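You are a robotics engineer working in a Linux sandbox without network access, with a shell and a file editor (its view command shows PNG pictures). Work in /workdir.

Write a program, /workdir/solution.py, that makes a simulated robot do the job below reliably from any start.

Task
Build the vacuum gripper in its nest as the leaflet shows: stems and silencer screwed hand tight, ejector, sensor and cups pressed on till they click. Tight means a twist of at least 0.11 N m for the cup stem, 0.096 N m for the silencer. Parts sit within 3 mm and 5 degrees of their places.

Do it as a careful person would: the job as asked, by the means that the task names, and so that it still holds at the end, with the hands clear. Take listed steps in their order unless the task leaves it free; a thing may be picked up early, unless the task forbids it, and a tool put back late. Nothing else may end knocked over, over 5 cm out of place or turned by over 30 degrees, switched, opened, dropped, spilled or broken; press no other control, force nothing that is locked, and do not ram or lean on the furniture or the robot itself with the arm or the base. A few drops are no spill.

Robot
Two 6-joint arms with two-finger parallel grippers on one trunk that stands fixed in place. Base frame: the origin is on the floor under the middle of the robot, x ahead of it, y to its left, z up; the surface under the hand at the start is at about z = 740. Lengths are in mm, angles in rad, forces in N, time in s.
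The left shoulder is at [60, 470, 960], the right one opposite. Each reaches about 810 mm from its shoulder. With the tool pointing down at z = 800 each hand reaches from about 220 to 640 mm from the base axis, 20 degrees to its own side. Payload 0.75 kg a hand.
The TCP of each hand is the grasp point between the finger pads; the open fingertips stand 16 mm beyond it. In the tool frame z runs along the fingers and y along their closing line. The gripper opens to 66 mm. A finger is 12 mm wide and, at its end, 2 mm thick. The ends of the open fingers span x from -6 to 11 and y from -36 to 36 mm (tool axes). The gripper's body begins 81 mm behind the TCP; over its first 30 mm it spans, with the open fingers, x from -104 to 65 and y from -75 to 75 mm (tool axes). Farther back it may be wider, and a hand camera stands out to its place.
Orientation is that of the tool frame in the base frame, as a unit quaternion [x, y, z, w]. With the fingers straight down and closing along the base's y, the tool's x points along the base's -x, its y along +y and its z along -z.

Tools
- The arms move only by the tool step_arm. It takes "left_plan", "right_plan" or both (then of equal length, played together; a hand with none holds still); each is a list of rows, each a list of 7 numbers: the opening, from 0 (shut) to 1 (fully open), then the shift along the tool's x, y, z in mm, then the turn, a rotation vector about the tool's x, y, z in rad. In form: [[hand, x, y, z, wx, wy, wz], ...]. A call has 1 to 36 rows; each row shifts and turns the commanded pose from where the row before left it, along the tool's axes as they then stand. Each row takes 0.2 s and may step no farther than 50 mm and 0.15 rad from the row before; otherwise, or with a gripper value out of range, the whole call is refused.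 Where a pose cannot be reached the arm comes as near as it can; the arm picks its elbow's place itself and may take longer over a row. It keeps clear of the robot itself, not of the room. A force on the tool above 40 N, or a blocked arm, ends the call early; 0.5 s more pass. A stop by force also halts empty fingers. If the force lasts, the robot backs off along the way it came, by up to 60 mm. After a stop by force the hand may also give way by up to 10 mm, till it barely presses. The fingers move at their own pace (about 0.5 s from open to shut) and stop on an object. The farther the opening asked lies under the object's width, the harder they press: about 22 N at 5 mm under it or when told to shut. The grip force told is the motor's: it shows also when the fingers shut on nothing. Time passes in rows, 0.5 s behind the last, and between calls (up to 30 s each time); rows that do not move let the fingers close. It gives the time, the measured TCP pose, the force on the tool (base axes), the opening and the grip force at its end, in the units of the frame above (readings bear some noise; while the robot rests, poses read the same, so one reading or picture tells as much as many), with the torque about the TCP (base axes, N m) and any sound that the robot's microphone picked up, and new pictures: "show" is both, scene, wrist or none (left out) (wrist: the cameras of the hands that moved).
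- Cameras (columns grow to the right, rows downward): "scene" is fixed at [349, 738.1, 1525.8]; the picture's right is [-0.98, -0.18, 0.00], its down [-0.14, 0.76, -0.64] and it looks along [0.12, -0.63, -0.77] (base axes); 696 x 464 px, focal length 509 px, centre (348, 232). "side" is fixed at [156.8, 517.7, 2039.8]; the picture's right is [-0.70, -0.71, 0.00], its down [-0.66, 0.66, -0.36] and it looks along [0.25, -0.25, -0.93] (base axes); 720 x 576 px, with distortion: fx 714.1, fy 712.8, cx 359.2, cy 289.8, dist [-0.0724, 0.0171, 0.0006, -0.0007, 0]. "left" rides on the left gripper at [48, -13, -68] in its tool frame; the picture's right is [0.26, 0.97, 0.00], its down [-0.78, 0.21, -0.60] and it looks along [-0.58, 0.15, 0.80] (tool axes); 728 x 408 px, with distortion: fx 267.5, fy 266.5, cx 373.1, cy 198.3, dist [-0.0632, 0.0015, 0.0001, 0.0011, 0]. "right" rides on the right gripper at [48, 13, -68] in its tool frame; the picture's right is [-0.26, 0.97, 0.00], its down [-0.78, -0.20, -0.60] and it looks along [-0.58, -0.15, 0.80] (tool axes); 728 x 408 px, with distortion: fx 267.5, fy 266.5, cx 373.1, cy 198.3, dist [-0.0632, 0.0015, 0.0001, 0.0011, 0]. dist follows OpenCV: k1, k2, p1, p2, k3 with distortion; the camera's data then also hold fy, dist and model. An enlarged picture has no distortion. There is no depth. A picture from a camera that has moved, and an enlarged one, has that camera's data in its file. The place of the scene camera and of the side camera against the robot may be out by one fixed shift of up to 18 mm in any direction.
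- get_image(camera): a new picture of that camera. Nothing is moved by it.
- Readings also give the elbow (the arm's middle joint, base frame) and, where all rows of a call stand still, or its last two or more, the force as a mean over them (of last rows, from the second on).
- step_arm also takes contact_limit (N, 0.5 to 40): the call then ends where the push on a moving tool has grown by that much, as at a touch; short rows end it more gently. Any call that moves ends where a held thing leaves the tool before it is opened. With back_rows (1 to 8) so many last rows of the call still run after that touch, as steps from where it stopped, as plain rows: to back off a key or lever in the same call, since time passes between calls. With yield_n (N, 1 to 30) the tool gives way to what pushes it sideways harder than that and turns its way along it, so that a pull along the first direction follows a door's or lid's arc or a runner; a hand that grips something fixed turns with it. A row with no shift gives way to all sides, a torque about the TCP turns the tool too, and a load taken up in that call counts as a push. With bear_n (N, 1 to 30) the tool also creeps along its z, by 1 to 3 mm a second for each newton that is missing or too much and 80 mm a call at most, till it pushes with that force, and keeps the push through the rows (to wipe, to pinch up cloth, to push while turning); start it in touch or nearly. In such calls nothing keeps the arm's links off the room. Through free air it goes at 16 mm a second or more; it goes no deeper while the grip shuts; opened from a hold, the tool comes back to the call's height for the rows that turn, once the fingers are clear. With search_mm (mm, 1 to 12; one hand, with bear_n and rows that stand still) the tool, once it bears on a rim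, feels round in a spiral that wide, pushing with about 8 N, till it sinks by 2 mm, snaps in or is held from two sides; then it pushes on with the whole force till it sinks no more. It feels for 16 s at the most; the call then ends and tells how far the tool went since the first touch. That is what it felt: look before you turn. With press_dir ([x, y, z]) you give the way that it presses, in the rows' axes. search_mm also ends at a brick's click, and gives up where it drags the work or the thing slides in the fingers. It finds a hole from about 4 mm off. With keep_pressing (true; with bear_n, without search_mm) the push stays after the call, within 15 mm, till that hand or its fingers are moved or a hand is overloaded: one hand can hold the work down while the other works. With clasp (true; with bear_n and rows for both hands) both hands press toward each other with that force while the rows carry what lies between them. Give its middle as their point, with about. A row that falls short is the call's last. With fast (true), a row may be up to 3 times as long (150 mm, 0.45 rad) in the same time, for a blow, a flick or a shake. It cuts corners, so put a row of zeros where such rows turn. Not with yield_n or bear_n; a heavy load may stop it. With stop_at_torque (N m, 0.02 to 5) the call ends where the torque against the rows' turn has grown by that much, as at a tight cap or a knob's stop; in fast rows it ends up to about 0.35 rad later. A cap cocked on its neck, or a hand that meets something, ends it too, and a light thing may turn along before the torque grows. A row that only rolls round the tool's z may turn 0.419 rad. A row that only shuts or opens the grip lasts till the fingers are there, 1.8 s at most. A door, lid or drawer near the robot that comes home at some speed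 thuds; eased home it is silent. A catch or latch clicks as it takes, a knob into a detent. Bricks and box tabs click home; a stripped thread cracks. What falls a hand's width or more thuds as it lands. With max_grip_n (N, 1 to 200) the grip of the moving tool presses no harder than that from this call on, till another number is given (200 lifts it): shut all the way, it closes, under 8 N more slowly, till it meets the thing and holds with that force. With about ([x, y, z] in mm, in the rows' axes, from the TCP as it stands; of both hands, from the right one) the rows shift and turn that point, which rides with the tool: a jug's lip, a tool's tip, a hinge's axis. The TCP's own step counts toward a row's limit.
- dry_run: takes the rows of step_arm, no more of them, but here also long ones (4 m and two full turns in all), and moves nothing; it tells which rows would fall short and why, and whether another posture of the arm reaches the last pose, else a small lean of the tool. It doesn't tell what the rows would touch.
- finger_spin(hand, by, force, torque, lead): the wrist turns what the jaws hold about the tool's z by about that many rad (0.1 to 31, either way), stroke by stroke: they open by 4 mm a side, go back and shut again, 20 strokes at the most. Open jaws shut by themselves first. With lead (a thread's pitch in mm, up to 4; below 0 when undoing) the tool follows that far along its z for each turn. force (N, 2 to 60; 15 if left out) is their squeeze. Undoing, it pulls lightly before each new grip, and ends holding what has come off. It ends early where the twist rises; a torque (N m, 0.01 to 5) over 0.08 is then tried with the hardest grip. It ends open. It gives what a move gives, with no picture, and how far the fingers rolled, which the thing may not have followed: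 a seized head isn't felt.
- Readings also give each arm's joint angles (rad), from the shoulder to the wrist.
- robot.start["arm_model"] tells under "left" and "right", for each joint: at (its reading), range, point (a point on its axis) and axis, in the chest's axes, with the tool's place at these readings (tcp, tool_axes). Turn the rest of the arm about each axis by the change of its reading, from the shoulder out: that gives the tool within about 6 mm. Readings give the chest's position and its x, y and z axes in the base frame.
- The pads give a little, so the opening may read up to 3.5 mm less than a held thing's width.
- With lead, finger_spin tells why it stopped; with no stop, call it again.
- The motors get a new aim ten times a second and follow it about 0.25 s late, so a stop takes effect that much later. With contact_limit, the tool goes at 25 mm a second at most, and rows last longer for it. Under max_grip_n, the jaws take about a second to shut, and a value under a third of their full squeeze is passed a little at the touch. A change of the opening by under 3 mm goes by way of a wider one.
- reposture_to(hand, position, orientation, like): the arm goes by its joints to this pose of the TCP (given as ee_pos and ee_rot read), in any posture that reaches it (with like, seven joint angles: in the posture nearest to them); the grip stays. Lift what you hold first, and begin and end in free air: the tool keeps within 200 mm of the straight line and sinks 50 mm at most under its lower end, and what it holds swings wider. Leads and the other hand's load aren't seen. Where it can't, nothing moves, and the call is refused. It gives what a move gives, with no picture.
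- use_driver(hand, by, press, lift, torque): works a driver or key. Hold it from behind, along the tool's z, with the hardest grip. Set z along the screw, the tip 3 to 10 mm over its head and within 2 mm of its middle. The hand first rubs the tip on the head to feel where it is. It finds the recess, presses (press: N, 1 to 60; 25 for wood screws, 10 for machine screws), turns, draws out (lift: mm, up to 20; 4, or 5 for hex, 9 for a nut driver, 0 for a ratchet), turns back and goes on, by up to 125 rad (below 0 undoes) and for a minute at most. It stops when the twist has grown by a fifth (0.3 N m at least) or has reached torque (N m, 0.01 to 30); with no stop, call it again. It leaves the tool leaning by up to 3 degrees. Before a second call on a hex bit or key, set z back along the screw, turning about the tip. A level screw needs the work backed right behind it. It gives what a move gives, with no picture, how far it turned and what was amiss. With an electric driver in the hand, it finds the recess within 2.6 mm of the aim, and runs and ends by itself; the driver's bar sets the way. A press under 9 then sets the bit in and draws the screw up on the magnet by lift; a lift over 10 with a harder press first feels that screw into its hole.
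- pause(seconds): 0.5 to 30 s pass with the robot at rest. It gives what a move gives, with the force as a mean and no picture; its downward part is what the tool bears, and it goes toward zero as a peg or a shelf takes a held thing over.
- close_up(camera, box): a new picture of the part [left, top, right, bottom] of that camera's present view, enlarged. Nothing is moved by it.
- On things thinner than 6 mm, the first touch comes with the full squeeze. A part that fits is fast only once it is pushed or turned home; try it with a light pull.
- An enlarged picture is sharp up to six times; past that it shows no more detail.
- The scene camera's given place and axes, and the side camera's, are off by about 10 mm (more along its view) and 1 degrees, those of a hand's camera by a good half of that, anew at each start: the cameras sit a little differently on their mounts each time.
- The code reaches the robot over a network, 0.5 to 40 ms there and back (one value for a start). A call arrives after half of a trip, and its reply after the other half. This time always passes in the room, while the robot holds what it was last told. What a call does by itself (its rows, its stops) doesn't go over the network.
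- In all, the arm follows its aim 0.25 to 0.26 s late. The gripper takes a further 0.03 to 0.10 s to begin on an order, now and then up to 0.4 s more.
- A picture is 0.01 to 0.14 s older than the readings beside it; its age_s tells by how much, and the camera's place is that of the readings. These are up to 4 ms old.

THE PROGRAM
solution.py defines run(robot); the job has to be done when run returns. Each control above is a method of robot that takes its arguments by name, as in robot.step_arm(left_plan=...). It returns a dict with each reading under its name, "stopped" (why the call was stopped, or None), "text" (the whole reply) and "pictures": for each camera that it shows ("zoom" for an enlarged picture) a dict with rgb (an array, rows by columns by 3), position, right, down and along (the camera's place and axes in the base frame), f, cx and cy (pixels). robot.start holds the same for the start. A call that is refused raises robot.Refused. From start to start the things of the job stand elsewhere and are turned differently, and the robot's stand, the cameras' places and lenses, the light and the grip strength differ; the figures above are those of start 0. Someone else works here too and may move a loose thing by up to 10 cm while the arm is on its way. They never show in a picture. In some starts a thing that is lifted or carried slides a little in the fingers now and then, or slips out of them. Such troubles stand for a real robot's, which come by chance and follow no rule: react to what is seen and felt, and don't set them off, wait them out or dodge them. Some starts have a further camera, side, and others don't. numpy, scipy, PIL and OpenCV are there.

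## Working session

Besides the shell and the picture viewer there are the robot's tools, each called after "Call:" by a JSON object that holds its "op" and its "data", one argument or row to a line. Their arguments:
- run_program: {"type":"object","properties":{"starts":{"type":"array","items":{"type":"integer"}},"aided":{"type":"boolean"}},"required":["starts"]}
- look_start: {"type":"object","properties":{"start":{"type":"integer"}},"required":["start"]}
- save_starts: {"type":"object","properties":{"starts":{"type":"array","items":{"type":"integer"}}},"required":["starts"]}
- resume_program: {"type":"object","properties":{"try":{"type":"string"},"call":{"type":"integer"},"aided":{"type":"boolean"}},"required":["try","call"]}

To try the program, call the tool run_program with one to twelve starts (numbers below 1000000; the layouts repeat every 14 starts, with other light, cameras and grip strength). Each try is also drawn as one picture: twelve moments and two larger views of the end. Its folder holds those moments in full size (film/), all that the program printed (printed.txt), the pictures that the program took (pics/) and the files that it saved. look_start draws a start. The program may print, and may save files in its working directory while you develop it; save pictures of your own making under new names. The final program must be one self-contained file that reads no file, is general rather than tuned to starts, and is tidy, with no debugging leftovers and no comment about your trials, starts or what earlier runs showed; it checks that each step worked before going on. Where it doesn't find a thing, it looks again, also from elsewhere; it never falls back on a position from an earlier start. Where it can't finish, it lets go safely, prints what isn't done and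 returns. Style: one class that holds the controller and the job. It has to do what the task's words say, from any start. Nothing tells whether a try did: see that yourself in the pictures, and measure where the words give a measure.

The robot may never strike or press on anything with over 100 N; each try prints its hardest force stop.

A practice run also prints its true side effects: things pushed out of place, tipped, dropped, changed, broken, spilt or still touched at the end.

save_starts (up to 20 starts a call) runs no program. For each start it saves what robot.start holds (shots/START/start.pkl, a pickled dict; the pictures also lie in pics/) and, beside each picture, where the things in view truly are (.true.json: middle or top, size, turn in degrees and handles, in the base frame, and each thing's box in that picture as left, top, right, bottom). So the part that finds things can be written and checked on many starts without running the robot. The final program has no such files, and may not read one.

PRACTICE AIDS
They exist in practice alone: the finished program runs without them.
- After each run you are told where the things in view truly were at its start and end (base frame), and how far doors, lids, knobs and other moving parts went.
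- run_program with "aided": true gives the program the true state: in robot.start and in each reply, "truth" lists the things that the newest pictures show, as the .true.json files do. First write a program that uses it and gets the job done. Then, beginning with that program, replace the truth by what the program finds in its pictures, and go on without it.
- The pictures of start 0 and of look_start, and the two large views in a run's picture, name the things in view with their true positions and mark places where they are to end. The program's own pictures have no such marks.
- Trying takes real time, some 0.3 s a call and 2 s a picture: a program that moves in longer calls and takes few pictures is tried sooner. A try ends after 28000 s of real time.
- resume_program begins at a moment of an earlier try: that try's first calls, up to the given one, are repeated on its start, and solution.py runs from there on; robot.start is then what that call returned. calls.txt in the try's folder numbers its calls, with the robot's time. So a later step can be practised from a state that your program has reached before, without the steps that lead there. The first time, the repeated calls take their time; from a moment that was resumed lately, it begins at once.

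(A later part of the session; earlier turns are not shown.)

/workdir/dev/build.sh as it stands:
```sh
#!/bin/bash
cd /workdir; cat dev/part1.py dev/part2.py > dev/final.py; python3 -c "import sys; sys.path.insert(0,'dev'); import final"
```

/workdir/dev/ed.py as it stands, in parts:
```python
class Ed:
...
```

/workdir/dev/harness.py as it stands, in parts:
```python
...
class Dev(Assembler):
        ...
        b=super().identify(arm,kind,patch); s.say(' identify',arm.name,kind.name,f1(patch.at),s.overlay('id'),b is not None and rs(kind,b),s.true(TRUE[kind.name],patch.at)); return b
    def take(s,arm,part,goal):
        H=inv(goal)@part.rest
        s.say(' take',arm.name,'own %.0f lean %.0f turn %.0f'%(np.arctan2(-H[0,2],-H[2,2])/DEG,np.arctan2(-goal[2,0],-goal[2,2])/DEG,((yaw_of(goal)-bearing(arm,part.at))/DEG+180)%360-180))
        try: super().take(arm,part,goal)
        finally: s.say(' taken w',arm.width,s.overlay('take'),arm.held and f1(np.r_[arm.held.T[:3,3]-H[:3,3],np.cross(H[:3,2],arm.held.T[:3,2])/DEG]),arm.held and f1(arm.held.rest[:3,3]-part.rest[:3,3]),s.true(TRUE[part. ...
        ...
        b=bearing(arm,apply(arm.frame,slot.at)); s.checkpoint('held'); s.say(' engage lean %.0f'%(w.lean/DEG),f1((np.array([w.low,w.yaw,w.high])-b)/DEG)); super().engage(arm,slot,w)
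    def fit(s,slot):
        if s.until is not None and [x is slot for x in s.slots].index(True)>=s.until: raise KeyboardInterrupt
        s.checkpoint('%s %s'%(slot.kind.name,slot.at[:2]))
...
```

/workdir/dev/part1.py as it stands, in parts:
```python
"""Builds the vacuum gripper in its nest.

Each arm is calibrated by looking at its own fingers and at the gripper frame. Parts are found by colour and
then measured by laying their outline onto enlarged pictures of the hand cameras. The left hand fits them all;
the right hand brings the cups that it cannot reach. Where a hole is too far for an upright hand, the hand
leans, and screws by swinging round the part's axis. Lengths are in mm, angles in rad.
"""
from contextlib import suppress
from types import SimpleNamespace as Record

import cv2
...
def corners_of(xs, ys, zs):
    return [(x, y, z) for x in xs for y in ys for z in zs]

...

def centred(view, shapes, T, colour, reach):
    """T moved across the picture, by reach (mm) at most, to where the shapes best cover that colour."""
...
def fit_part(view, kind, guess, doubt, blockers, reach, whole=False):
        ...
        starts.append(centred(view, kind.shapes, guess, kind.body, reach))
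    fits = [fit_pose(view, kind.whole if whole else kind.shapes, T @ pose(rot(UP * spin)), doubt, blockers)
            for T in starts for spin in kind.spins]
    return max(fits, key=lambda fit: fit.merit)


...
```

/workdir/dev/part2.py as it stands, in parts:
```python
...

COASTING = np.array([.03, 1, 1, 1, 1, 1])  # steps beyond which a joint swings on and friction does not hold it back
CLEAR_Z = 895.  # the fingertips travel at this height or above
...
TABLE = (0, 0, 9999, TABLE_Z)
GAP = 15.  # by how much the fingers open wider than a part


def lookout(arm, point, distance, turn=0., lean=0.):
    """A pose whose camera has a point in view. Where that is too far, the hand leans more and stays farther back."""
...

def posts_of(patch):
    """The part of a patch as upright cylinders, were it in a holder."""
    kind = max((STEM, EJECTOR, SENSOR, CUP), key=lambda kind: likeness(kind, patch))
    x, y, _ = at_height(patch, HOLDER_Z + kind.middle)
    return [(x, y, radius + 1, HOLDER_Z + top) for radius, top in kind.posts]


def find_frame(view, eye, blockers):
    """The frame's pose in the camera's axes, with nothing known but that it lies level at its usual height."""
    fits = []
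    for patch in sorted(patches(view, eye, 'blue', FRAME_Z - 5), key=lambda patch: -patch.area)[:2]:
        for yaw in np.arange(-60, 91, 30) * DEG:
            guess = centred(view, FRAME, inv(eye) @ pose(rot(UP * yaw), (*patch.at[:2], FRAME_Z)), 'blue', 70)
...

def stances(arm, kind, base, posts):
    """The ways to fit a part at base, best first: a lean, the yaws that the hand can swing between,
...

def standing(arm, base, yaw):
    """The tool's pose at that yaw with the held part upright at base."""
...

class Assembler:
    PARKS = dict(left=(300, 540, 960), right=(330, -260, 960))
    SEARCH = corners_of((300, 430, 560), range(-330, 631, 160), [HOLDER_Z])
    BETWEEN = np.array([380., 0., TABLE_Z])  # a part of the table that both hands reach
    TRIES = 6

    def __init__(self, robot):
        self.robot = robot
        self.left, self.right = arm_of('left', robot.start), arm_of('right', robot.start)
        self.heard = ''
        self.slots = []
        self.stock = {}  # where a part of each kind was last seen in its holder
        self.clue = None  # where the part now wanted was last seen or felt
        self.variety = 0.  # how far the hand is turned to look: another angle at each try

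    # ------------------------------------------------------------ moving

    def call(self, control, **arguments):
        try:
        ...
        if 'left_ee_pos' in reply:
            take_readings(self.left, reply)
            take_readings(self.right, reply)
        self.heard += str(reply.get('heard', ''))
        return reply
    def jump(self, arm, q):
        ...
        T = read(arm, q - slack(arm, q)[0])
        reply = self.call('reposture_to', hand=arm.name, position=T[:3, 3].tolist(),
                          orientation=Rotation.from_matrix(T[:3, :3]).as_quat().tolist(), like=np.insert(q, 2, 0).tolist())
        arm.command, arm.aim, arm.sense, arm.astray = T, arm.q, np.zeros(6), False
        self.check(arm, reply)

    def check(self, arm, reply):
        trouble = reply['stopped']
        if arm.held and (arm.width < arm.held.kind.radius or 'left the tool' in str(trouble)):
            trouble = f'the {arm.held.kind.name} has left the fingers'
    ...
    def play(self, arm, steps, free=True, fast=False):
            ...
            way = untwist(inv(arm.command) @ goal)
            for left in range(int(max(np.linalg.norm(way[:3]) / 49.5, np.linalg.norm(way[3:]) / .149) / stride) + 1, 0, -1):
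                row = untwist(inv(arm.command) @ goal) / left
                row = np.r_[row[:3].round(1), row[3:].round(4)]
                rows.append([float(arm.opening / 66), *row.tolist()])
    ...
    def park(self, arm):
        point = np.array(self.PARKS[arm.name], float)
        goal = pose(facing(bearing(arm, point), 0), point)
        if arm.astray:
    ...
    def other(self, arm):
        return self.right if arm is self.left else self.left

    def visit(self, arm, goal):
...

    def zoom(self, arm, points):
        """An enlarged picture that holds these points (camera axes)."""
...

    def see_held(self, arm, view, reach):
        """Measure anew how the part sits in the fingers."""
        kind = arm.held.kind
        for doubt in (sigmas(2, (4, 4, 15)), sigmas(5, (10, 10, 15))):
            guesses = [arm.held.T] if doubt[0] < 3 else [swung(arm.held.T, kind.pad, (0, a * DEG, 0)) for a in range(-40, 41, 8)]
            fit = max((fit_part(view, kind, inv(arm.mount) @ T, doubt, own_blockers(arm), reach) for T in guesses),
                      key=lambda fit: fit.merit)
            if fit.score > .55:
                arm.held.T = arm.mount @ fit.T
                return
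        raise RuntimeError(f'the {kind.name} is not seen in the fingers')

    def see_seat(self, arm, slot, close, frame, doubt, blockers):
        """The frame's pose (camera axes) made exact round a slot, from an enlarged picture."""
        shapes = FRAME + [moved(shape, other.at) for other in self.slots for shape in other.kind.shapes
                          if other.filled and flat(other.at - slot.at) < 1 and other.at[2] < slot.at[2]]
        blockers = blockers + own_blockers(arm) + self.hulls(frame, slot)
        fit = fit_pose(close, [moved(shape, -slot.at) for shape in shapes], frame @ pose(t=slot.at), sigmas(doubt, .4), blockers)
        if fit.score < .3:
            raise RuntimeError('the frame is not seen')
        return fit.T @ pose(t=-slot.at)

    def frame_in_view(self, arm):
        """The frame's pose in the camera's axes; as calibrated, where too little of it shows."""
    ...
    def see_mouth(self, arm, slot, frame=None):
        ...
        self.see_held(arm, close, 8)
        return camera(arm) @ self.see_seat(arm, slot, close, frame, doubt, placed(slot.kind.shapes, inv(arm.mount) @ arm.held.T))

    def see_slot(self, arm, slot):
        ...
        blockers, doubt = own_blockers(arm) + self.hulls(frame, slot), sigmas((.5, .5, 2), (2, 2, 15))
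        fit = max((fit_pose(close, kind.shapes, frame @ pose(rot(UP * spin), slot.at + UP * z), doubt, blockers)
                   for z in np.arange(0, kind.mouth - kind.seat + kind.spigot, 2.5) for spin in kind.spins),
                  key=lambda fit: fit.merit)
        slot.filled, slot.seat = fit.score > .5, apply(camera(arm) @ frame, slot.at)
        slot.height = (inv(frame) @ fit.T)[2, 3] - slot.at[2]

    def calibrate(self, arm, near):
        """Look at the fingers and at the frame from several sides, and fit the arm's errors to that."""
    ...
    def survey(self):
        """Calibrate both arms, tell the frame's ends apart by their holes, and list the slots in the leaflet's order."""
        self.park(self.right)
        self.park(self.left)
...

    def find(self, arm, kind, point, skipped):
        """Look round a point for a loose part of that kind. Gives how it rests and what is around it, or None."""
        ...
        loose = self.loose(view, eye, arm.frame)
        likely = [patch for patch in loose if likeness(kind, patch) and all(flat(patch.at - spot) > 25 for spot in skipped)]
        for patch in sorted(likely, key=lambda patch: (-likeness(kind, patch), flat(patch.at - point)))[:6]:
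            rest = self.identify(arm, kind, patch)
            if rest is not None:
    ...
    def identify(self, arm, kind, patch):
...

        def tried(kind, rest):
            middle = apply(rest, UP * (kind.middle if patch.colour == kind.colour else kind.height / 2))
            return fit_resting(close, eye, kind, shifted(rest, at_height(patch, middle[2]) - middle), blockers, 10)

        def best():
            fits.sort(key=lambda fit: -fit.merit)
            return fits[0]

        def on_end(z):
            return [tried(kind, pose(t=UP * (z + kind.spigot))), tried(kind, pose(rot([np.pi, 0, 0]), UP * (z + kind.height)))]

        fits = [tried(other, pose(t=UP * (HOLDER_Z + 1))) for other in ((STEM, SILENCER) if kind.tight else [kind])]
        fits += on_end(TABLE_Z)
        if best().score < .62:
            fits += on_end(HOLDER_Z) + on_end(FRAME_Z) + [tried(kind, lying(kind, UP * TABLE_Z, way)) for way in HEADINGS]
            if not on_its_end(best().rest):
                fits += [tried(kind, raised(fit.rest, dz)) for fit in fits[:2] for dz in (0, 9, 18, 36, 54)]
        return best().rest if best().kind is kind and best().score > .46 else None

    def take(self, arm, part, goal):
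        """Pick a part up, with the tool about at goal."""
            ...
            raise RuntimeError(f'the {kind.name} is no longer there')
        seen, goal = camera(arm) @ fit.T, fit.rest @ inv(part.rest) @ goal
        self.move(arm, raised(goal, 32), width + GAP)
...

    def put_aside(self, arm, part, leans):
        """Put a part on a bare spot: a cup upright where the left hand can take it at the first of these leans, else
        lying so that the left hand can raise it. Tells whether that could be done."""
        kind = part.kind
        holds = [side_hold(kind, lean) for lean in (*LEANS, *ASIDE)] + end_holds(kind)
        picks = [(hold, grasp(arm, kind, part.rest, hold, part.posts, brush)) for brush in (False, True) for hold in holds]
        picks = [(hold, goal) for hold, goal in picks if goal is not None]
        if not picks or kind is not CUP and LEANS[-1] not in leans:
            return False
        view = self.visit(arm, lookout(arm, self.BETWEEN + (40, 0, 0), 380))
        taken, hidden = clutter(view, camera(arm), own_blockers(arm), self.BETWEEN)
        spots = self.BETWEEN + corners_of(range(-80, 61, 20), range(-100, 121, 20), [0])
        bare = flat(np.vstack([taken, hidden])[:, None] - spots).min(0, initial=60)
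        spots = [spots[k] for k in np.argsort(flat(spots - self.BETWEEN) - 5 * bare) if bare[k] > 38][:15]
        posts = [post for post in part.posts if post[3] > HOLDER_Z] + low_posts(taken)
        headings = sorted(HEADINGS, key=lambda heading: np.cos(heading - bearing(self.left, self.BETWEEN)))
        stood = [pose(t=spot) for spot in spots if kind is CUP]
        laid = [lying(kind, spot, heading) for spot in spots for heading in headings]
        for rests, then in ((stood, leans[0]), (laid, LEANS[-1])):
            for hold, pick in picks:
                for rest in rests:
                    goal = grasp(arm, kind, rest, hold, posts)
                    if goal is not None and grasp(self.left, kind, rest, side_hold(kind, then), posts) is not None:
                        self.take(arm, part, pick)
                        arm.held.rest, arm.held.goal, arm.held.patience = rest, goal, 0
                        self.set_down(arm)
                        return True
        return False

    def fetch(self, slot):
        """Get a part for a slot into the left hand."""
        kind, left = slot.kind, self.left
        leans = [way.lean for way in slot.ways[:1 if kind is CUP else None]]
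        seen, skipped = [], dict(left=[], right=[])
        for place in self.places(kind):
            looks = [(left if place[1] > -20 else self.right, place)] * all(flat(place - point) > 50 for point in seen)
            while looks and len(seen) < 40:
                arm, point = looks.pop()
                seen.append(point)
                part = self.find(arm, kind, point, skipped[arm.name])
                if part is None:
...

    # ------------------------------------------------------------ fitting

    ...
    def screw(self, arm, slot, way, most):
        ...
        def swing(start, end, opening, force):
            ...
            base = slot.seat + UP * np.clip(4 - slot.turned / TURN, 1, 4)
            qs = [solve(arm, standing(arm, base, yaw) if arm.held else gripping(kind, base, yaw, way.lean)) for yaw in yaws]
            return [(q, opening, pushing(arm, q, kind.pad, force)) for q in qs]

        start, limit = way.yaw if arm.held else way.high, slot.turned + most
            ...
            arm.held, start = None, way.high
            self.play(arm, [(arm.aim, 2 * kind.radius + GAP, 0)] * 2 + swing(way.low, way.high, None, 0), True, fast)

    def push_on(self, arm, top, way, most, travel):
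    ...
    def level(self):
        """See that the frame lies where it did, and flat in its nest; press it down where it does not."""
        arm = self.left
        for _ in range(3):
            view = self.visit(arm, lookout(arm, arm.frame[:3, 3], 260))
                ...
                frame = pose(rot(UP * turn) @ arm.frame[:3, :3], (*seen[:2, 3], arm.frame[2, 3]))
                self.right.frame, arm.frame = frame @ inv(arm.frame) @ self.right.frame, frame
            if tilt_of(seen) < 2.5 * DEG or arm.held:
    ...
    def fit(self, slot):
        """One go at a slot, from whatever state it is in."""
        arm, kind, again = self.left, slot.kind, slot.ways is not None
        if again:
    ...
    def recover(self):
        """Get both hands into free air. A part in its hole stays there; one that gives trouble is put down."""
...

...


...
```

```bash
cd /workdir/dev; python3 - <<'E'
from ed import Ed
e=Ed('part2.py')
# header constants
e.between("COASTING = ","def lookout(",'''COASTING = np.array([.03, 1, 1, 1, 1, 1])  # steps beyond which a joint swings on, and friction does not hold it back
CLEAR_Z = 895.  # the fingertips travel at this height or above
SIGHT = np.array([-np.sin(22 * DEG), 0, np.cos(22 * DEG)])  # the camera's line just past the fingertips
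AREAS = dict(red=(300, 4000), green=(20, 400), warm=(150, 1600), dark=(200, 1100), blue=(2500, 40000))
LEANS = np.arange(0, 56, 5) * DEG
ASIDE = np.array([90, -90, 70, -70, 110, -110, 140, -130]) * DEG  # leans to a part's axis that serve to turn it over
HEADINGS = np.arange(0, 360, 15) * DEG
TURNS = np.arange(-100, 101, 4) * DEG
FRAME_POSTS = [(x, y, 22) for x in (-49, -16, 16, 49) for y in (-78, 78)] + [(0, y, 29) for y in (-43, 0, 43)]
FLANGE = block(corners_of((-26, 26), (-26, 26), (-46, -24)))
TABLE = (0, 0, 9999, TABLE_Z)
GAP = 15.  # by how much the fingers open wider than a part


''')
e.between("def posts_of(patch)","def find_frame(",'''def posts_of(patch):
    """The part of a patch as upright cylinders, were it in a holder."""
    kind = max((STEM, EJECTOR, SENSOR, CUP), key=lambda kind: likeness(kind, patch))
    x, y, _ = at_height(patch, HOLDER_Z + kind.middle)
    return [(x, y, radius + 1, HOLDER_Z + top) for radius, top in kind.posts]


def distance_to(arm, point):
    return flat(point[:2] - arm.points[1, :2])


''')
e.between("def stances(","def standing(",'''def picks(arm, part):
    """Ways to take a part at all, each a hold, the tool's pose and the turn by which the fingers set it straight."""
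    kind = part.kind
    holds = [side_hold(kind, lean) for lean in (*LEANS, *ASIDE)] + end_holds(kind)
    for askew in (0,) if on_its_end(part.rest) else (0, 25 * DEG, -25 * DEG):
        for brush in (False, True):
            for hold in holds:
                goal = grasp(arm, kind, straightened(kind, part.rest, askew), hold, part.posts, brush)
                if goal is not None:
                    yield hold, goal, askew


def straightened(kind, rest, askew):
    return swung(rest, apply(rest, UP * kind.grip), UP * askew)


def stances(arm, kind, base, posts, margin=3.):
    """The ways to fit a part at base, best first: a lean, the yaws that the hand can swing between,
    and the yaw from which its camera sees the hole. A well bent elbow moves more exactly."""
    ways, mouth = [], base + UP * (kind.mouth - kind.seat)
    for lean in LEANS[LEANS >= kind.lean]:
        poses = ways_round(arm, pose(t=base), side_hold(kind, lean))
        free = np.flatnonzero(room(arm, 2 * kind.radius + GAP, poses, posts) > margin)
        for run in np.split(free, np.flatnonzero(np.diff(free) > 1) + 1):
            if len(run) > 4:
                yaws = bearing(arm, base) + TURNS[run]
                sight = np.array([clearance(spaced(apply(poses[k], arm.mount[:3, 3]), mouth, 3), posts) for k in run])
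                stretch = np.array([max(0, 1 - solve(arm, poses[k])[2]) for k in run])
                edge = np.minimum(run - run[0], run[-1] - run) < 2
                best = np.argmax(sight - 4 * abs(yaws - yaws.mean()) - 20 * edge - 25 * stretch)
                swing = np.ptp(yaws)
                worth = swing - 1.5 * stretch[best] if kind.tight else min(swing, 1) - 4 * stretch[best]
                ways.append(Record(lean=lean, low=yaws[0], high=yaws[-1], yaw=yaws[best], worth=worth - 2.5 * lean))
    if not ways and margin > 0:
        return stances(arm, kind, base, posts, margin - 1.5)
    return sorted(ways, key=lambda way: -way.worth)


''')
e.between("class Assembler:","    # ------------------------------------------------------------ moving",'''class Assembler:
    """Moves the arms, measures with their cameras, and fits the parts one by one."""

    SEARCH = np.array(corners_of((300, 430, 560), range(-560, 561, 160), [HOLDER_Z]))
    BETWEEN = np.array([380., 0., TABLE_Z])  # a part of the table that both hands reach
    TRIES = 6

    def __init__(self, robot):
        self.robot = robot
        self.arms = [arm_of(name, robot.start) for name in ('left', 'right')]
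        self.main, self.helper = self.arms  # the main arm fits the parts; the helper brings what that cannot reach
        self.heard = ''
        self.slots = []
        self.stock = {}  # where a part of each kind was last seen in its holder
        self.clue = None  # where the part now wanted was last seen or felt
        self.variety = 0.  # how far the hand is turned to look, which changes from try to try

''')
e("""            take_readings(self.left, reply)
            take_readings(self.right, reply)
""","""            for arm in self.arms:
                take_readings(arm, reply)
""")
e("""        reply = self.call('reposture_to', hand=arm.name, position=T[:3, 3].tolist(),
                          orientation=Rotation.from_matrix(T[:3, :3]).as_quat().tolist(), like=np.insert(q, 2, 0).tolist())
""","""        reply = self.call('reposture_to', hand=arm.name, position=T[:3, 3].tolist(), like=np.insert(q, 2, 0).tolist(),
                          orientation=Rotation.from_matrix(T[:3, :3]).as_quat().tolist())
""")
e("""    def check(self, arm, reply):
""","""    def check(self, arm, reply):
        \"\"\"Raise an error if a move was stopped or the held part is lost.\"\"\"
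""")
e("""            for left in range(int(max(np.linalg.norm(way[:3]) / 49.5, np.linalg.norm(way[3:]) / .149) / stride) + 1, 0, -1):
                row = untwist(inv(arm.command) @ goal) / left
""","""            count = int(max(np.linalg.norm(way[:3]) / 49.5, np.linalg.norm(way[3:]) / .149) / stride) + 1
            for remaining in range(count, 0, -1):
                row = untwist(inv(arm.command) @ goal) / remaining
""")
e("        point = np.array(self.PARKS[arm.name], float)\n","        point = np.array([300, 1.1 * arm.points[1, 1], CLEAR_Z + 65])\n")
e("        return self.right if arm is self.left else self.left\n","        return self.helper if arm is self.main else self.main\n")
e("""    def zoom(self, arm, points):""","""    def overview(self):
        \"\"\"A picture of the fixed camera, with both arms out of its way.\"\"\"
        for arm in reversed(self.arms):
            self.park(arm)
        return view_of(self.call('get_image', camera='scene')['pictures']['scene'])

    def zoom(self, arm, points):""")
e.between("    def see_held(","    def frame_in_view(",'''    def see_held(self, arm, view, reach):
        """Measure anew how the part sits in the fingers; it may have swung round between them."""
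        kind = arm.held.kind
        for angles, doubt in (([0], sigmas(2, (4, 4, 15))), (range(-40, 41, 8), sigmas(5, (10, 10, 15)))):
            guesses = [inv(arm.mount) @ swung(arm.held.T, kind.pad, (0, angle * DEG, 0)) for angle in angles]
            fit = best_of(fit_part(view, kind, T, doubt, own_blockers(arm), reach) for T in guesses)
            if fit.score > .55:
                arm.held.T = arm.mount @ fit.T
                return
        raise RuntimeError(f'the {kind.name} is not seen in the fingers')

    def see_seat(self, arm, slot, close, frame, doubt, blockers):
        """The frame's pose (camera axes) made exact round a slot, from an enlarged picture."""
        shapes = FRAME + [moved(shape, other.at) for other in self.slots for shape in other.kind.shapes
                          if other.filled and flat(other.at - slot.at) < 1 and other.at[2] < slot.at[2]]
        shapes = [moved(shape, -slot.at) for shape in shapes]
        blockers = blockers + own_blockers(arm) + self.hulls(frame, slot)
        fit = fit_pose(close, shapes, frame @ pose(t=slot.at), sigmas(doubt, .4), blockers)
        if fit.score < .3:
            raise RuntimeError('the frame is not seen')
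        return fit.T @ pose(t=-slot.at)

''')
e("""        return camera(arm) @ self.see_seat(arm, slot, close, frame, doubt, placed(slot.kind.shapes, inv(arm.mount) @ arm.held.T))
""","""        blockers = placed(slot.kind.shapes, inv(arm.mount) @ arm.held.T)
        return camera(arm) @ self.see_seat(arm, slot, close, frame, doubt, blockers)
""")
e("""        fit = max((fit_pose(close, kind.shapes, frame @ pose(rot(UP * spin), slot.at + UP * z), doubt, blockers)
                   for z in np.arange(0, kind.mouth - kind.seat + kind.spigot, 2.5) for spin in kind.spins),
                  key=lambda fit: fit.merit)
""","""        fit = best_of(fit_pose(close, kind.shapes, frame @ pose(rot(UP * spin), slot.at + UP * z), doubt, blockers)
                      for z in np.arange(0, kind.mouth - kind.seat + kind.spigot, 2.5) for spin in kind.spins)
""")
e.between("    def calibrate(","    def find(",'''    def calibrate(self, arm, places):
        """Look at the fingers and at the frame from several sides, and fit the arm's errors to that."""
        hand, sights, views = None, [], []
        for place in places:
            view = self.visit(arm, lookout(arm, np.array([*place[:2], FRAME_Z]), 300, self.variety))
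            hand = hand or self.see_fingers(arm, view)
            arm.mount = inv(hand.T) if hand else arm.mount
            fit = find_frame(view, camera(arm), own_blockers(arm))
            if fit and fit.share > .7 and fit.count > 150:
                break
        else:
            raise RuntimeError('the frame is not found')
        arm.frame = camera(arm) @ fit.T
        angles = [(200, 45, 10), (220, -45, 25), (230, 0, 35), (260, 20, 0), (260, -20, 15)]
        while True:
            if fit.share > .7:
                sights.append((arm.q, fit))
                views.append((view, fit.T, own_blockers(arm)))
                adjust(arm, hand, sights)
            if hand and len(sights) >= 4 or not angles:
                break
            distance, turn, lean = angles.pop(0)
            view = self.visit(arm, lookout(arm, arm.frame[:3, 3], distance, turn * DEG + self.variety / 2, lean * DEG))
            hand = hand or self.see_fingers(arm, view)
            fit = self.see_frame(arm, view, 12, sigmas(10, 3))
        if not hand or len(sights) < 3:
            raise RuntimeError(f'the {arm.name} arm cannot be calibrated')
        return views

    def survey(self):
        """Calibrate both arms, tell the frame's ends apart by their holes, and list the slots in the leaflet's order."""
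        view = self.overview()
        places = [patch.at for patch in patches(view, view.place, 'blue', FRAME_Z) if self.in_reach(patch.at)]
        places += sorted(self.SEARCH, key=lambda point: flat(point - self.BETWEEN - (150, 0, 0)))[:12]
        first, second = self.arms
        views = self.calibrate(first, places)
        senses = [pose(), pose(rot(UP * np.pi))]
        counts = [sum(fit_pose(view, FRAME, T @ sense, sigmas(1, .3), blockers, 1., 'blue', 0).count
                      for view, T, blockers in views) for sense in senses]
        first.frame = first.frame @ senses[np.argmax(counts)]
        self.calibrate(second, [first.frame[:3, 3]] + places)
        second.frame = second.frame @ senses[int(second.frame[:3, 0] @ first.frame[:3, 0] < 0)]
        self.main, self.helper = sorted(self.arms, key=lambda arm: distance_to(arm, first.frame[:3, 3]))
        corners = sorted(CORNERS, key=lambda xy: -distance_to(self.main, apply(first.frame, (*xy, 0))))
        order = [(SILENCER, (0, 0)), (EJECTOR, (0, 43)), (SENSOR, (0, -43))]
        order += [(kind, xy) for kind in (STEM, CUP) for xy in corners]
        self.slots = [Record(kind=kind, at=np.array([*xy, kind.seat], float), ways=None, seat=None, height=None,
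                             turned=0, twists=[], filled=False, fast=False, done=False) for kind, xy in order]

    # ------------------------------------------------------------ fetching

    def in_reach(self, point):
        return point[0] > 170 and min(distance_to(arm, point) for arm in self.arms) < REACH

    def loose(self, view, eye, frame):
        """The patches in a picture that may be loose parts within reach."""
        fixed = self.hulls(frame) + placed([FLANGE], frame)
        shown = [patch for colour in ('red', 'green', 'warm', 'dark')
                 for patch in patches(view, eye, colour, HOLDER_Z + 15) if self.in_reach(patch.at)]
        return [patch for patch in shown
                if not any(crossed(planes, eye[:3, 3], patch.at[None], 6, 2)[0] for planes in fixed)]

    def places(self, kind):
        """Where to look for a part: where it or its like last was, where the fixed camera shows its colour, all over."""
        known = [point for point in (self.clue, self.stock.get(kind.name)) if point is not None]
        yield from known
        view, frame = self.overview(), self.main.frame
        shown = [patch for patch in self.loose(view, view.place, frame) if likeness(kind, patch)]
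        shown.sort(key=lambda patch: (-likeness(kind, patch), abs(flat(patch.at - frame[:3, 3]) - 230)))
        yield from (patch.at for patch in shown)
        yield from sorted(self.SEARCH, key=lambda point: flat(point - (known + [frame[:3, 3]])[0]))

''')
e("GAP = 15.","REACH = 720.  # how far from a shoulder a part can be taken\nGAP = 15.")
e("""        likely = [patch for patch in loose if likeness(kind, patch) and all(flat(patch.at - spot) > 25 for spot in skipped)]
""","""        likely = [patch for patch in loose
                  if likeness(kind, patch) and all(flat(patch.at - spot) > 25 for spot in skipped)]
""")
e.between("        def tried(kind, rest):","    def take(",'''        def tried(kind, rest):
            middle = apply(rest, UP * (kind.middle if patch.colour == kind.colour else kind.height / 2))
            return fit_resting(close, eye, kind, shifted(rest, at_height(patch, middle[2]) - middle), blockers, 10)

        def on_end(z):
            rests = pose(t=UP * (z + kind.spigot)), pose(rot([np.pi, 0, 0]), UP * (z + kind.height))
            return [tried(kind, rest) for rest in rests]

        alike = (STEM, SILENCER) if kind.tight else [kind]
        fits = [tried(other, pose(t=UP * (HOLDER_Z + 1))) for other in alike] + on_end(TABLE_Z)
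        if best_of(fits).score < .62:
            fits += on_end(HOLDER_Z) + on_end(FRAME_Z)
            fits += [tried(kind, lying(kind, UP * TABLE_Z, heading)) for heading in HEADINGS]
            fits.sort(key=lambda fit: -fit.merit)
            if not on_its_end(fits[0].rest):
                fits += [tried(kind, raised(fit.rest, dz)) for fit in fits[:2] for dz in (0, 9, 18, 36, 54)]
        fit = best_of(fits)
        return fit.rest if fit.kind is kind and fit.score > .46 else None

''')
e("    def take(self, arm, part, goal):","    def take(self, arm, part, goal, askew=0.):")
e("seen, goal = camera(arm) @ fit.T, fit.rest","seen, goal = straightened(kind, camera(arm) @ fit.T, askew), fit.rest")
e.between("    def put_aside(","    # ------------------------------------------------------------ fitting",'''    def put_aside(self, arm, part, leans):
        """Put a part on a bare spot: a cup upright, so that the main hand can take it at the first of these leans,
        else lying, so that the main hand can raise it. Tells whether that could be done."""
        kind, ways = part.kind, list(islice(picks(arm, part), 16))
        if not ways or kind is not CUP and LEANS[-1] not in leans:
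            return False
        view = self.visit(arm, lookout(arm, self.BETWEEN + (40, 0, 0), 380))
        taken, hidden = clutter(view, camera(arm), own_blockers(arm), self.BETWEEN)
        spots = self.BETWEEN + corners_of(range(-80, 61, 20), range(-120, 121, 20), [0])
        bare = flat(np.vstack([taken, hidden])[:, None] - spots).min(0, initial=60)
        spots = [spots[k] for k in np.argsort(flat(spots - self.BETWEEN) - 5 * bare) if bare[k] > 38][:15]
        posts = [post for post in part.posts if post[3] > HOLDER_Z] + low_posts(taken)
        headings = sorted(HEADINGS, key=lambda heading: np.cos(heading - bearing(self.main, self.BETWEEN)))
        stood = [pose(t=spot) for spot in spots if kind is CUP]
        laid = [lying(kind, spot, heading) for spot in spots for heading in headings]
        for rests, then in ((stood, side_hold(kind, leans[0])), (laid, side_hold(kind, LEANS[-1]))):
            for (hold, pick, askew), rest in product(ways, rests):
                goal = grasp(arm, kind, rest, hold, posts)
                if goal is not None and grasp(self.main, kind, rest, then, posts) is not None:
                    self.take(arm, part, pick, askew)
                    arm.held.rest, arm.held.goal, arm.held.patience = rest, goal, 0
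                    self.set_down(arm)
                    return True
        return False

    def fetch(self, slot):
        """Get a part for a slot into the main hand, by way of a bare spot if it cannot be taken as it is."""
        kind, main = slot.kind, self.main
        leans = [way.lean for way in slot.ways[:1 if kind is CUP else None]]
        seen, skipped = [], {arm.name: [] for arm in self.arms}
        for place in self.places(kind):
            arm = min(self.arms, key=lambda arm: distance_to(arm, place) - 30 * (arm is main))
            looks = [(arm, place)] if all(flat(place - point) > 50 for point in seen) else []
            while looks and len(seen) < 40:
                arm, point = looks.pop()
                seen.append(point)
                part = self.find(arm, kind, point, skipped[arm.name])
                if part is None:
                    continue
                self.clue, rest = part.at, part.rest
                if upright(rest) and abs(rest[2, 3] - HOLDER_Z) < 6:
                    self.stock[kind.name] = part.at
                if arm is not main:
                    farther = rot(UP * bearing(main, part.at)) @ (18, 0, 0)
                    rest = shifted(main.frame @ inv(arm.frame) @ rest, farther)
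                goals = (grasp(main, kind, rest, side_hold(kind, lean), part.posts) for lean in leans)
                goal = next((goal for goal in goals if goal is not None), None)
                if goal is not None and arm is main:
                    return self.take(main, part, goal)
                if goal is not None and not skipped[main.name] or self.put_aside(arm, part, leans):
                    looks.append((main, self.clue))
                else:
                    skipped[arm.name].append(part.at)
                    if distance_to(self.other(arm), part.at) < REACH:
                        looks.append((self.other(arm), part.at))
        raise RuntimeError(f'no {kind.name} is found within reach')

''')
e("self.park(self.right)","self.park(self.helper)",2)
e("""            qs = [solve(arm, standing(arm, base, yaw) if arm.held else gripping(kind, base, yaw, way.lean)) for yaw in yaws]
            return [(q, opening, pushing(arm, q, kind.pad, force)) for q in qs]
""","""            poses = [standing(arm, base, yaw) if arm.held else gripping(kind, base, yaw, way.lean) for yaw in yaws]
            return [(q, opening, pushing(arm, q, kind.pad, force)) for q in (solve(arm, T) for T in poses)]
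""")
e("""            self.play(arm, [(arm.aim, 2 * kind.radius + GAP, 0)] * 2 + swing(way.low, way.high, None, 0), True, fast)
""","""            opening = [(arm.aim, 2 * kind.radius + GAP, 0)] * 2
            self.play(arm, opening + swing(way.low, way.high, None, 0), True, fast)
""")
e("        arm = self.left\n","        arm = self.main\n")
e("self.right.frame, arm.frame = frame @ inv(arm.frame) @ self.right.frame, frame","self.helper.frame, arm.frame = frame @ inv(arm.frame) @ self.helper.frame, frame")
e("again = self.left, slot.kind","again = self.main, slot.kind")
e("for arm in (self.left, self.right):","for arm in self.arms:",2)
e("            except RuntimeError as trouble:","            except (RuntimeError, ValueError, LookupError, cv2.error) as trouble:")
e.between("    def run(self):","def run(robot)",'''    def run(self):
        built = self.persist(self.survey) and all(self.persist(self.fit, slot) for slot in self.slots)
        built = built and self.persist(self.level)
        self.persist(self.finish)
        missing = [slot.kind.name for slot in self.slots if not slot.done] if self.slots else ['all parts']
        print('The vacuum gripper is built.' if built else 'Not done: ' + (', '.join(missing) or 'levelling the frame'))


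''')
e.save()
e=Ed('part1.py')
e("from contextlib import suppress\n","from contextlib import suppress\nfrom itertools import islice, product\n")
e("    return [(x, y, z) for x in xs for y in ys for z in zs]","    return list(product(xs, ys, zs))")
e("""    fits = [fit_pose(view, kind.whole if whole else kind.shapes, T @ pose(rot(UP * spin)), doubt, blockers)
            for T in starts for spin in kind.spins]
    return max(fits, key=lambda fit: fit.merit)
""","""    return best_of(fit_pose(view, kind.whole if whole else kind.shapes, T @ pose(rot(UP * spin)), doubt, blockers)
                   for T in starts for spin in kind.spins)
""")
e("def centred(","def best_of(fits):\n    return max(fits, key=lambda fit: fit.merit)\n\n\ndef centred(")
e.between('"""Builds the vacuum','from contextlib','''"""Builds the vacuum gripper in its nest.

Each arm is calibrated by looking at its own fingers and at the gripper frame. Parts are found by colour and
then measured by laying their outline onto enlarged pictures of the hand cameras. The hand nearer to the frame
fits them all; the other brings what that one cannot reach. Where a hole is too far for an upright hand, the
hand leans, and screws by swinging round the part's axis. Lengths are in mm, angles in rad.
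"""
''')
e.save()
e=Ed('harness.py')
e("s.left","s.main",0)
e("def take(s,arm,part,goal):","def take(s,arm,part,goal,askew=0.):")
e("try: super().take(arm,part,goal)","try: super().take(arm,part,goal,askew)")
e("""    def fit(s,slot):
""","""    def survey(s):
        if not s.slots: super().survey()
    def fit(s,slot):
        if slot.done: return
""")
e.save()
E
bash build.sh; awk 'length>120{print FILENAME": "FNR": "$0}' part1.py part2.py
```

```text
part1.py: 389:             tries = np.vstack([best, best[chance.integers(30, size=1000)] + size * chance.normal(size=(1000, 6)) @ moves.T])
part1.py: 453: FRAME = [bar(xs, ys, (-18, 0), .6) for xs, ys in (((-64, 64), (63, 93)), ((-64, 64), (-93, -63)), ((-20, 20), (-63, 63)))]
part1.py: 462:     usual = dict(body=colour, coloured=shapes, middle=.5 * height, spins=[0], pad=PAD, seat=0, mouth=0, tight=None, force=None,
part1.py: 538: KNUCKLE = np.array([(x, y, z) for x, z in ((16, -22), (26, -46), (27, -56), (20, -75), (-26, -75), (-26, -50), (-16, -22))
part1.py: 653:     return q[2] > .5 and q[4] > .35 and abs(q[3]) < 2.2 and (abs(q - arm.limits.mean(1)) < np.ptp(arm.limits, axis=1) / 2 - .1).all()
part2.py: 302:         """Bring a point of the tool down to a goal nearby: the wrist sets it on its way, then the shoulder lowers it."""
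part2.py: 487:         """Calibrate both arms, tell the frame's ends apart by their holes, and list the slots in the leaflet's order."""
part2.py: 520:         """Where to look for a part: where it or its like last was, where the fixed camera shows its colour, all over."""
```

```bash
cd /workdir/dev; sed -n 380,392p part1.py; sed -n 450,468p part1.py; sed -n 535,541p part1.py; sed -n 649,654p part1.py; grep -n "self.left\|self.right\|PARKS" part2.py harness.py
```

```text
        u, normals, J, _ = contour(False)
        few = slice(None, None, len(u) // 300 + 1)
        s, strength = crossings(view, u[few], normals[few], 5 * pixels, None)
        strength, J = np.log1p(strength ** 2).astype(np.float32), J[few]
        moves = np.linalg.cholesky(np.linalg.inv(J.T @ J / len(J) / (pixels / 2) ** 2 + np.diag(doubt ** -2.)))
        chance, best = np.random.default_rng(0), np.zeros((30, 6))
        rows = np.tile(np.arange(len(J), dtype=np.float32), (1030, 1))
        for size in (1, .7, .5, .35, .25, .17, .1):
            blurred = gaussian_filter1d(strength, size * pixels * .5, axis=1)
            tries = np.vstack([best, best[chance.integers(30, size=1000)] + size * chance.normal(size=(1000, 6)) @ moves.T])
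            at = np.einsum('ij,jk', np.float32(2 * tries), np.ascontiguousarray(J.T, np.float32)) - np.float32(2 * s[0])
            merit = cv2.remap(blurred, at, rows, cv2.INTER_NEAREST, borderMode=cv2.BORDER_REPLICATE).mean(1)
            merit = merit - .01 * (((fit.x + tries) / doubt) ** 2).sum(1)
TABLE_Z, HOLDER_Z, FRAME_Z = 740., 758., 794.
CORNERS = [(49, -78), (49, 78), (-49, -78), (-49, 78)]
HOLES = {(0, 0): 5.4, (0, 43): 6.8, (0, -43): 4.6, **dict.fromkeys(CORNERS, 5.9)}
FRAME = [bar(xs, ys, (-18, 0), .6) for xs, ys in (((-64, 64), (63, 93)), ((-64, 64), (-93, -63)), ((-20, 20), (-63, 63)))]
FRAME += [ring((*xy, 0), radius) for xy, radius in HOLES.items()]
PAD = np.array([3., 0., 11.])  # the middle of the fingertips, in the tool's axes


def kind_of(name, colour, shapes, radius, height, spigot, bore, grip, **more):
    """A kind of part. It is held at the height grip with the point pad of the fingers, and its spigot (of the
    radius bore) enters at the height mouth over the frame. It is screwed to the twist tight, or pressed with up
    to force. middle is the height of its colour; slope is that of its axis when it lies on the table."""
    usual = dict(body=colour, coloured=shapes, middle=.5 * height, spins=[0], pad=PAD, seat=0, mouth=0, tight=None, force=None,
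                 lean=0, slope=0, posts=[(radius + .5, height)],
                 hull=[lathed([(radius + 1, 0), (radius + 1, height + 1)])],
                 whole=shapes + [lathed([(bore - .5, -spigot), (bore, .5 - spigot), (bore, 0)])] if spigot else shapes)
    return Record(name=name, colour=colour, shapes=shapes, radius=radius, height=height, spigot=spigot, grip=grip,
                  **{**usual, **more})


WEDGE = np.array([(8.05, 0, 16), (-2.1, 0, 16), (7.8, 1.8, 16), (-2, 1, 16),
                  (15.5, 3.8, -25), (-16.1, 3.8, -25), (16, 19.8, -25), (-16, 19.8, -25)])
KNUCKLE = np.array([(x, y, z) for x, z in ((16, -22), (26, -46), (27, -56), (20, -75), (-26, -75), (-26, -50), (-16, -22))
                    for y in (5, 26)], float)
FINGER_POINTS = np.vstack([cloud(WEDGE, 4), cloud(KNUCKLE, 7)])
BODY_POINTS = np.vstack([cloud(corners_of(*box), 12) for box in (

def easy(arm, T):
    """Whether the arm gets there well bent, with the wrist not straight and no joint at its stop."""
    q = solve(arm, T)
    return q[2] > .5 and q[4] > .35 and abs(q[3]) < 2.2 and (abs(q - arm.limits.mean(1)) < np.ptp(arm.limits, axis=1) / 2 - .1).all()
```

```bash
cd /workdir/dev; python3 - <<'E'
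from ed import Ed
e=Ed('part1.py')
e("""            tries = np.vstack([best, best[chance.integers(30, size=1000)] + size * chance.normal(size=(1000, 6)) @ moves.T])
            at = np.einsum('ij,jk', np.float32(2 * tries), np.ascontiguousarray(J.T, np.float32)) - np.float32(2 * s[0])
""","""            parents = best[chance.integers(30, size=1000)]
            tries = np.vstack([best, parents + size * chance.normal(size=(1000, 6)) @ moves.T])
            at = 2 * (np.einsum('ij,jk', np.float32(tries), np.ascontiguousarray(J.T, np.float32)) - np.float32(s[0]))
""")
e("""FRAME = [bar(xs, ys, (-18, 0), .6) for xs, ys in (((-64, 64), (63, 93)), ((-64, 64), (-93, -63)), ((-20, 20), (-63, 63)))]
""","""FRAME = [bar((-x, x), ys, (-18, 0), .6) for x, ys in ((64, (63, 93)), (64, (-93, -63)), (20, (-63, 63)))]
""")
e("""    usual = dict(body=colour, coloured=shapes, middle=.5 * height, spins=[0], pad=PAD, seat=0, mouth=0, tight=None, force=None,
                 lean=0, slope=0, posts=[(radius + .5, height)],
""","""    usual = dict(body=colour, coloured=shapes, middle=.5 * height, spins=[0], pad=PAD, seat=0, mouth=0,
                 tight=None, force=None, lean=0, slope=0, posts=[(radius + .5, height)],
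""")
e("""KNUCKLE = np.array([(x, y, z) for x, z in ((16, -22), (26, -46), (27, -56), (20, -75), (-26, -75), (-26, -50), (-16, -22))
                    for y in (5, 26)], float)
""","""KNUCKLE = np.array([(x, y, z) for x, z in ((16, -22), (26, -46), (27, -56), (20, -75), (-26, -75), (-26, -50),
                                           (-16, -22)) for y in (5, 26)], float)
""")
e("""    return q[2] > .5 and q[4] > .35 and abs(q[3]) < 2.2 and (abs(q - arm.limits.mean(1)) < np.ptp(arm.limits, axis=1) / 2 - .1).all()
""","""    to_stop = np.minimum(q - arm.limits[:, 0], arm.limits[:, 1] - q).min()
    return q[2] > .5 and q[4] > .35 and abs(q[3]) < 2.2 and to_stop > .1
""")
e("slope=7 * DEG","slope=14 * DEG")
e.save()
e=Ed('part2.py')
e("Bring a point of the tool down to a goal nearby: the wrist sets it on its way, then the shoulder lowers it.","Bring a point of the tool down to a goal nearby: the wrist aims it, then the shoulder lowers it.")
e("Calibrate both arms, tell the frame's ends apart by their holes, and list the slots in the leaflet's order.","Calibrate both arms, tell the frame's ends apart by their holes, and list the slots in their order.")
e("Where to look for a part: where it or its like last was, where the fixed camera shows its colour, all over.","Where to look for a part: where it or its like last was, where the overview shows its colour, all over.")
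e.save()
E
bash build.sh; awk 'length>120{print FILENAME": "FNR": "$0}' part1.py part2.py
cat > /tmp/lint.py <<'E'
import ast,sys,builtins,re
src=open('/workdir/dev/final.py').read(); t=ast.parse(src)
defs=set()
for n in ast.walk(t):
    if isinstance(n,(ast.FunctionDef,ast.ClassDef)): defs.add(n.name)
    elif isinstance(n,ast.Name) and isinstance(n.ctx,ast.Store): defs.add(n.id)
    elif isinstance(n,ast.arg): defs.add(n.arg)
    elif isinstance(n,ast.alias): defs.add(n.asname or n.name)
    elif isinstance(n,ast.ExceptHandler) and n.name: defs.add(n.name)
loads={n.id for n in ast.walk(t) if isinstance(n,ast.Name) and isinstance(n.ctx,ast.Load)}
attrs={n.attr for n in ast.walk(t) if isinstance(n,ast.Attribute) and isinstance(n.ctx,ast.Load)}
print('undefined',loads-defs-set(dir(builtins))); print('unused',defs-loads-attrs)
cls=[n for n in t.body if isinstance(n,ast.ClassDef)][0]
own={n.name for n in cls.body if isinstance(n,ast.FunctionDef)}|{x.id for n in cls.body if isinstance(n,ast.Assign) for x in n.targets}|{n.attr for n in ast.walk(cls) if isinstance(n,ast.Attribute) and isinstance(n.ctx,ast.Store)}
print('self?',{n.attr for n in ast.walk(cls) if isinstance(n,ast.Attribute) and isinstance(n.value,ast.Name) and n.value.id=='self'}-own)
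kw={k.arg for n in ast.walk(t) if isinstance(n,ast.Call) and getattr(n.func,'id','') in('Record','dict') for k in n.keywords if k.arg}
print('fields never read',kw-attrs)
top=[n.name for n in t.body if isinstance(n,ast.FunctionDef)]
for f in ast.walk(t):
    if isinstance(f,ast.FunctionDef):
        st={n.id for n in ast.walk(f) if isinstance(n,ast.Name) and isinstance(n.ctx,ast.Store)}|{a.arg for a in ast.walk(f) if isinstance(a,ast.arg)}
        called={n.func.id for n in ast.walk(f) if isinstance(n,ast.Call) and isinstance(n.func,ast.Name)}
        if st&set(top)&called: print('shadow',f.name,st&set(top)&called)
print(len(src.split('\n')))
E
python3 /tmp/lint.py; cat ../solution.py
```

```text
undefined set()
unused {'_', '__init__'}
self? set()
fields never read {'red', 'blue', 'green', 'dark', 'white', 'warm'}
1570
import sys; sys.path.insert(0,'/workdir/dev')
import harness
def run(robot): harness.go(robot)
```

```bash
cd /workdir; cat solution.py; bash dev/build.sh; wc -l dev/final.py; python3 /tmp/lint.py; ls runs | tail -5
```

```text
import sys; sys.path.insert(0,'/workdir/dev')
import harness
def run(robot): harness.go(robot)
1569 dev/final.py
undefined set()
unused {'__init__', '_'}
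self? set()
fields never read {'dark', 'blue', 'white', 'warm', 'green', 'red'}
1570
031_start2
032_start5
033_start2
034_start2
035_start21
```

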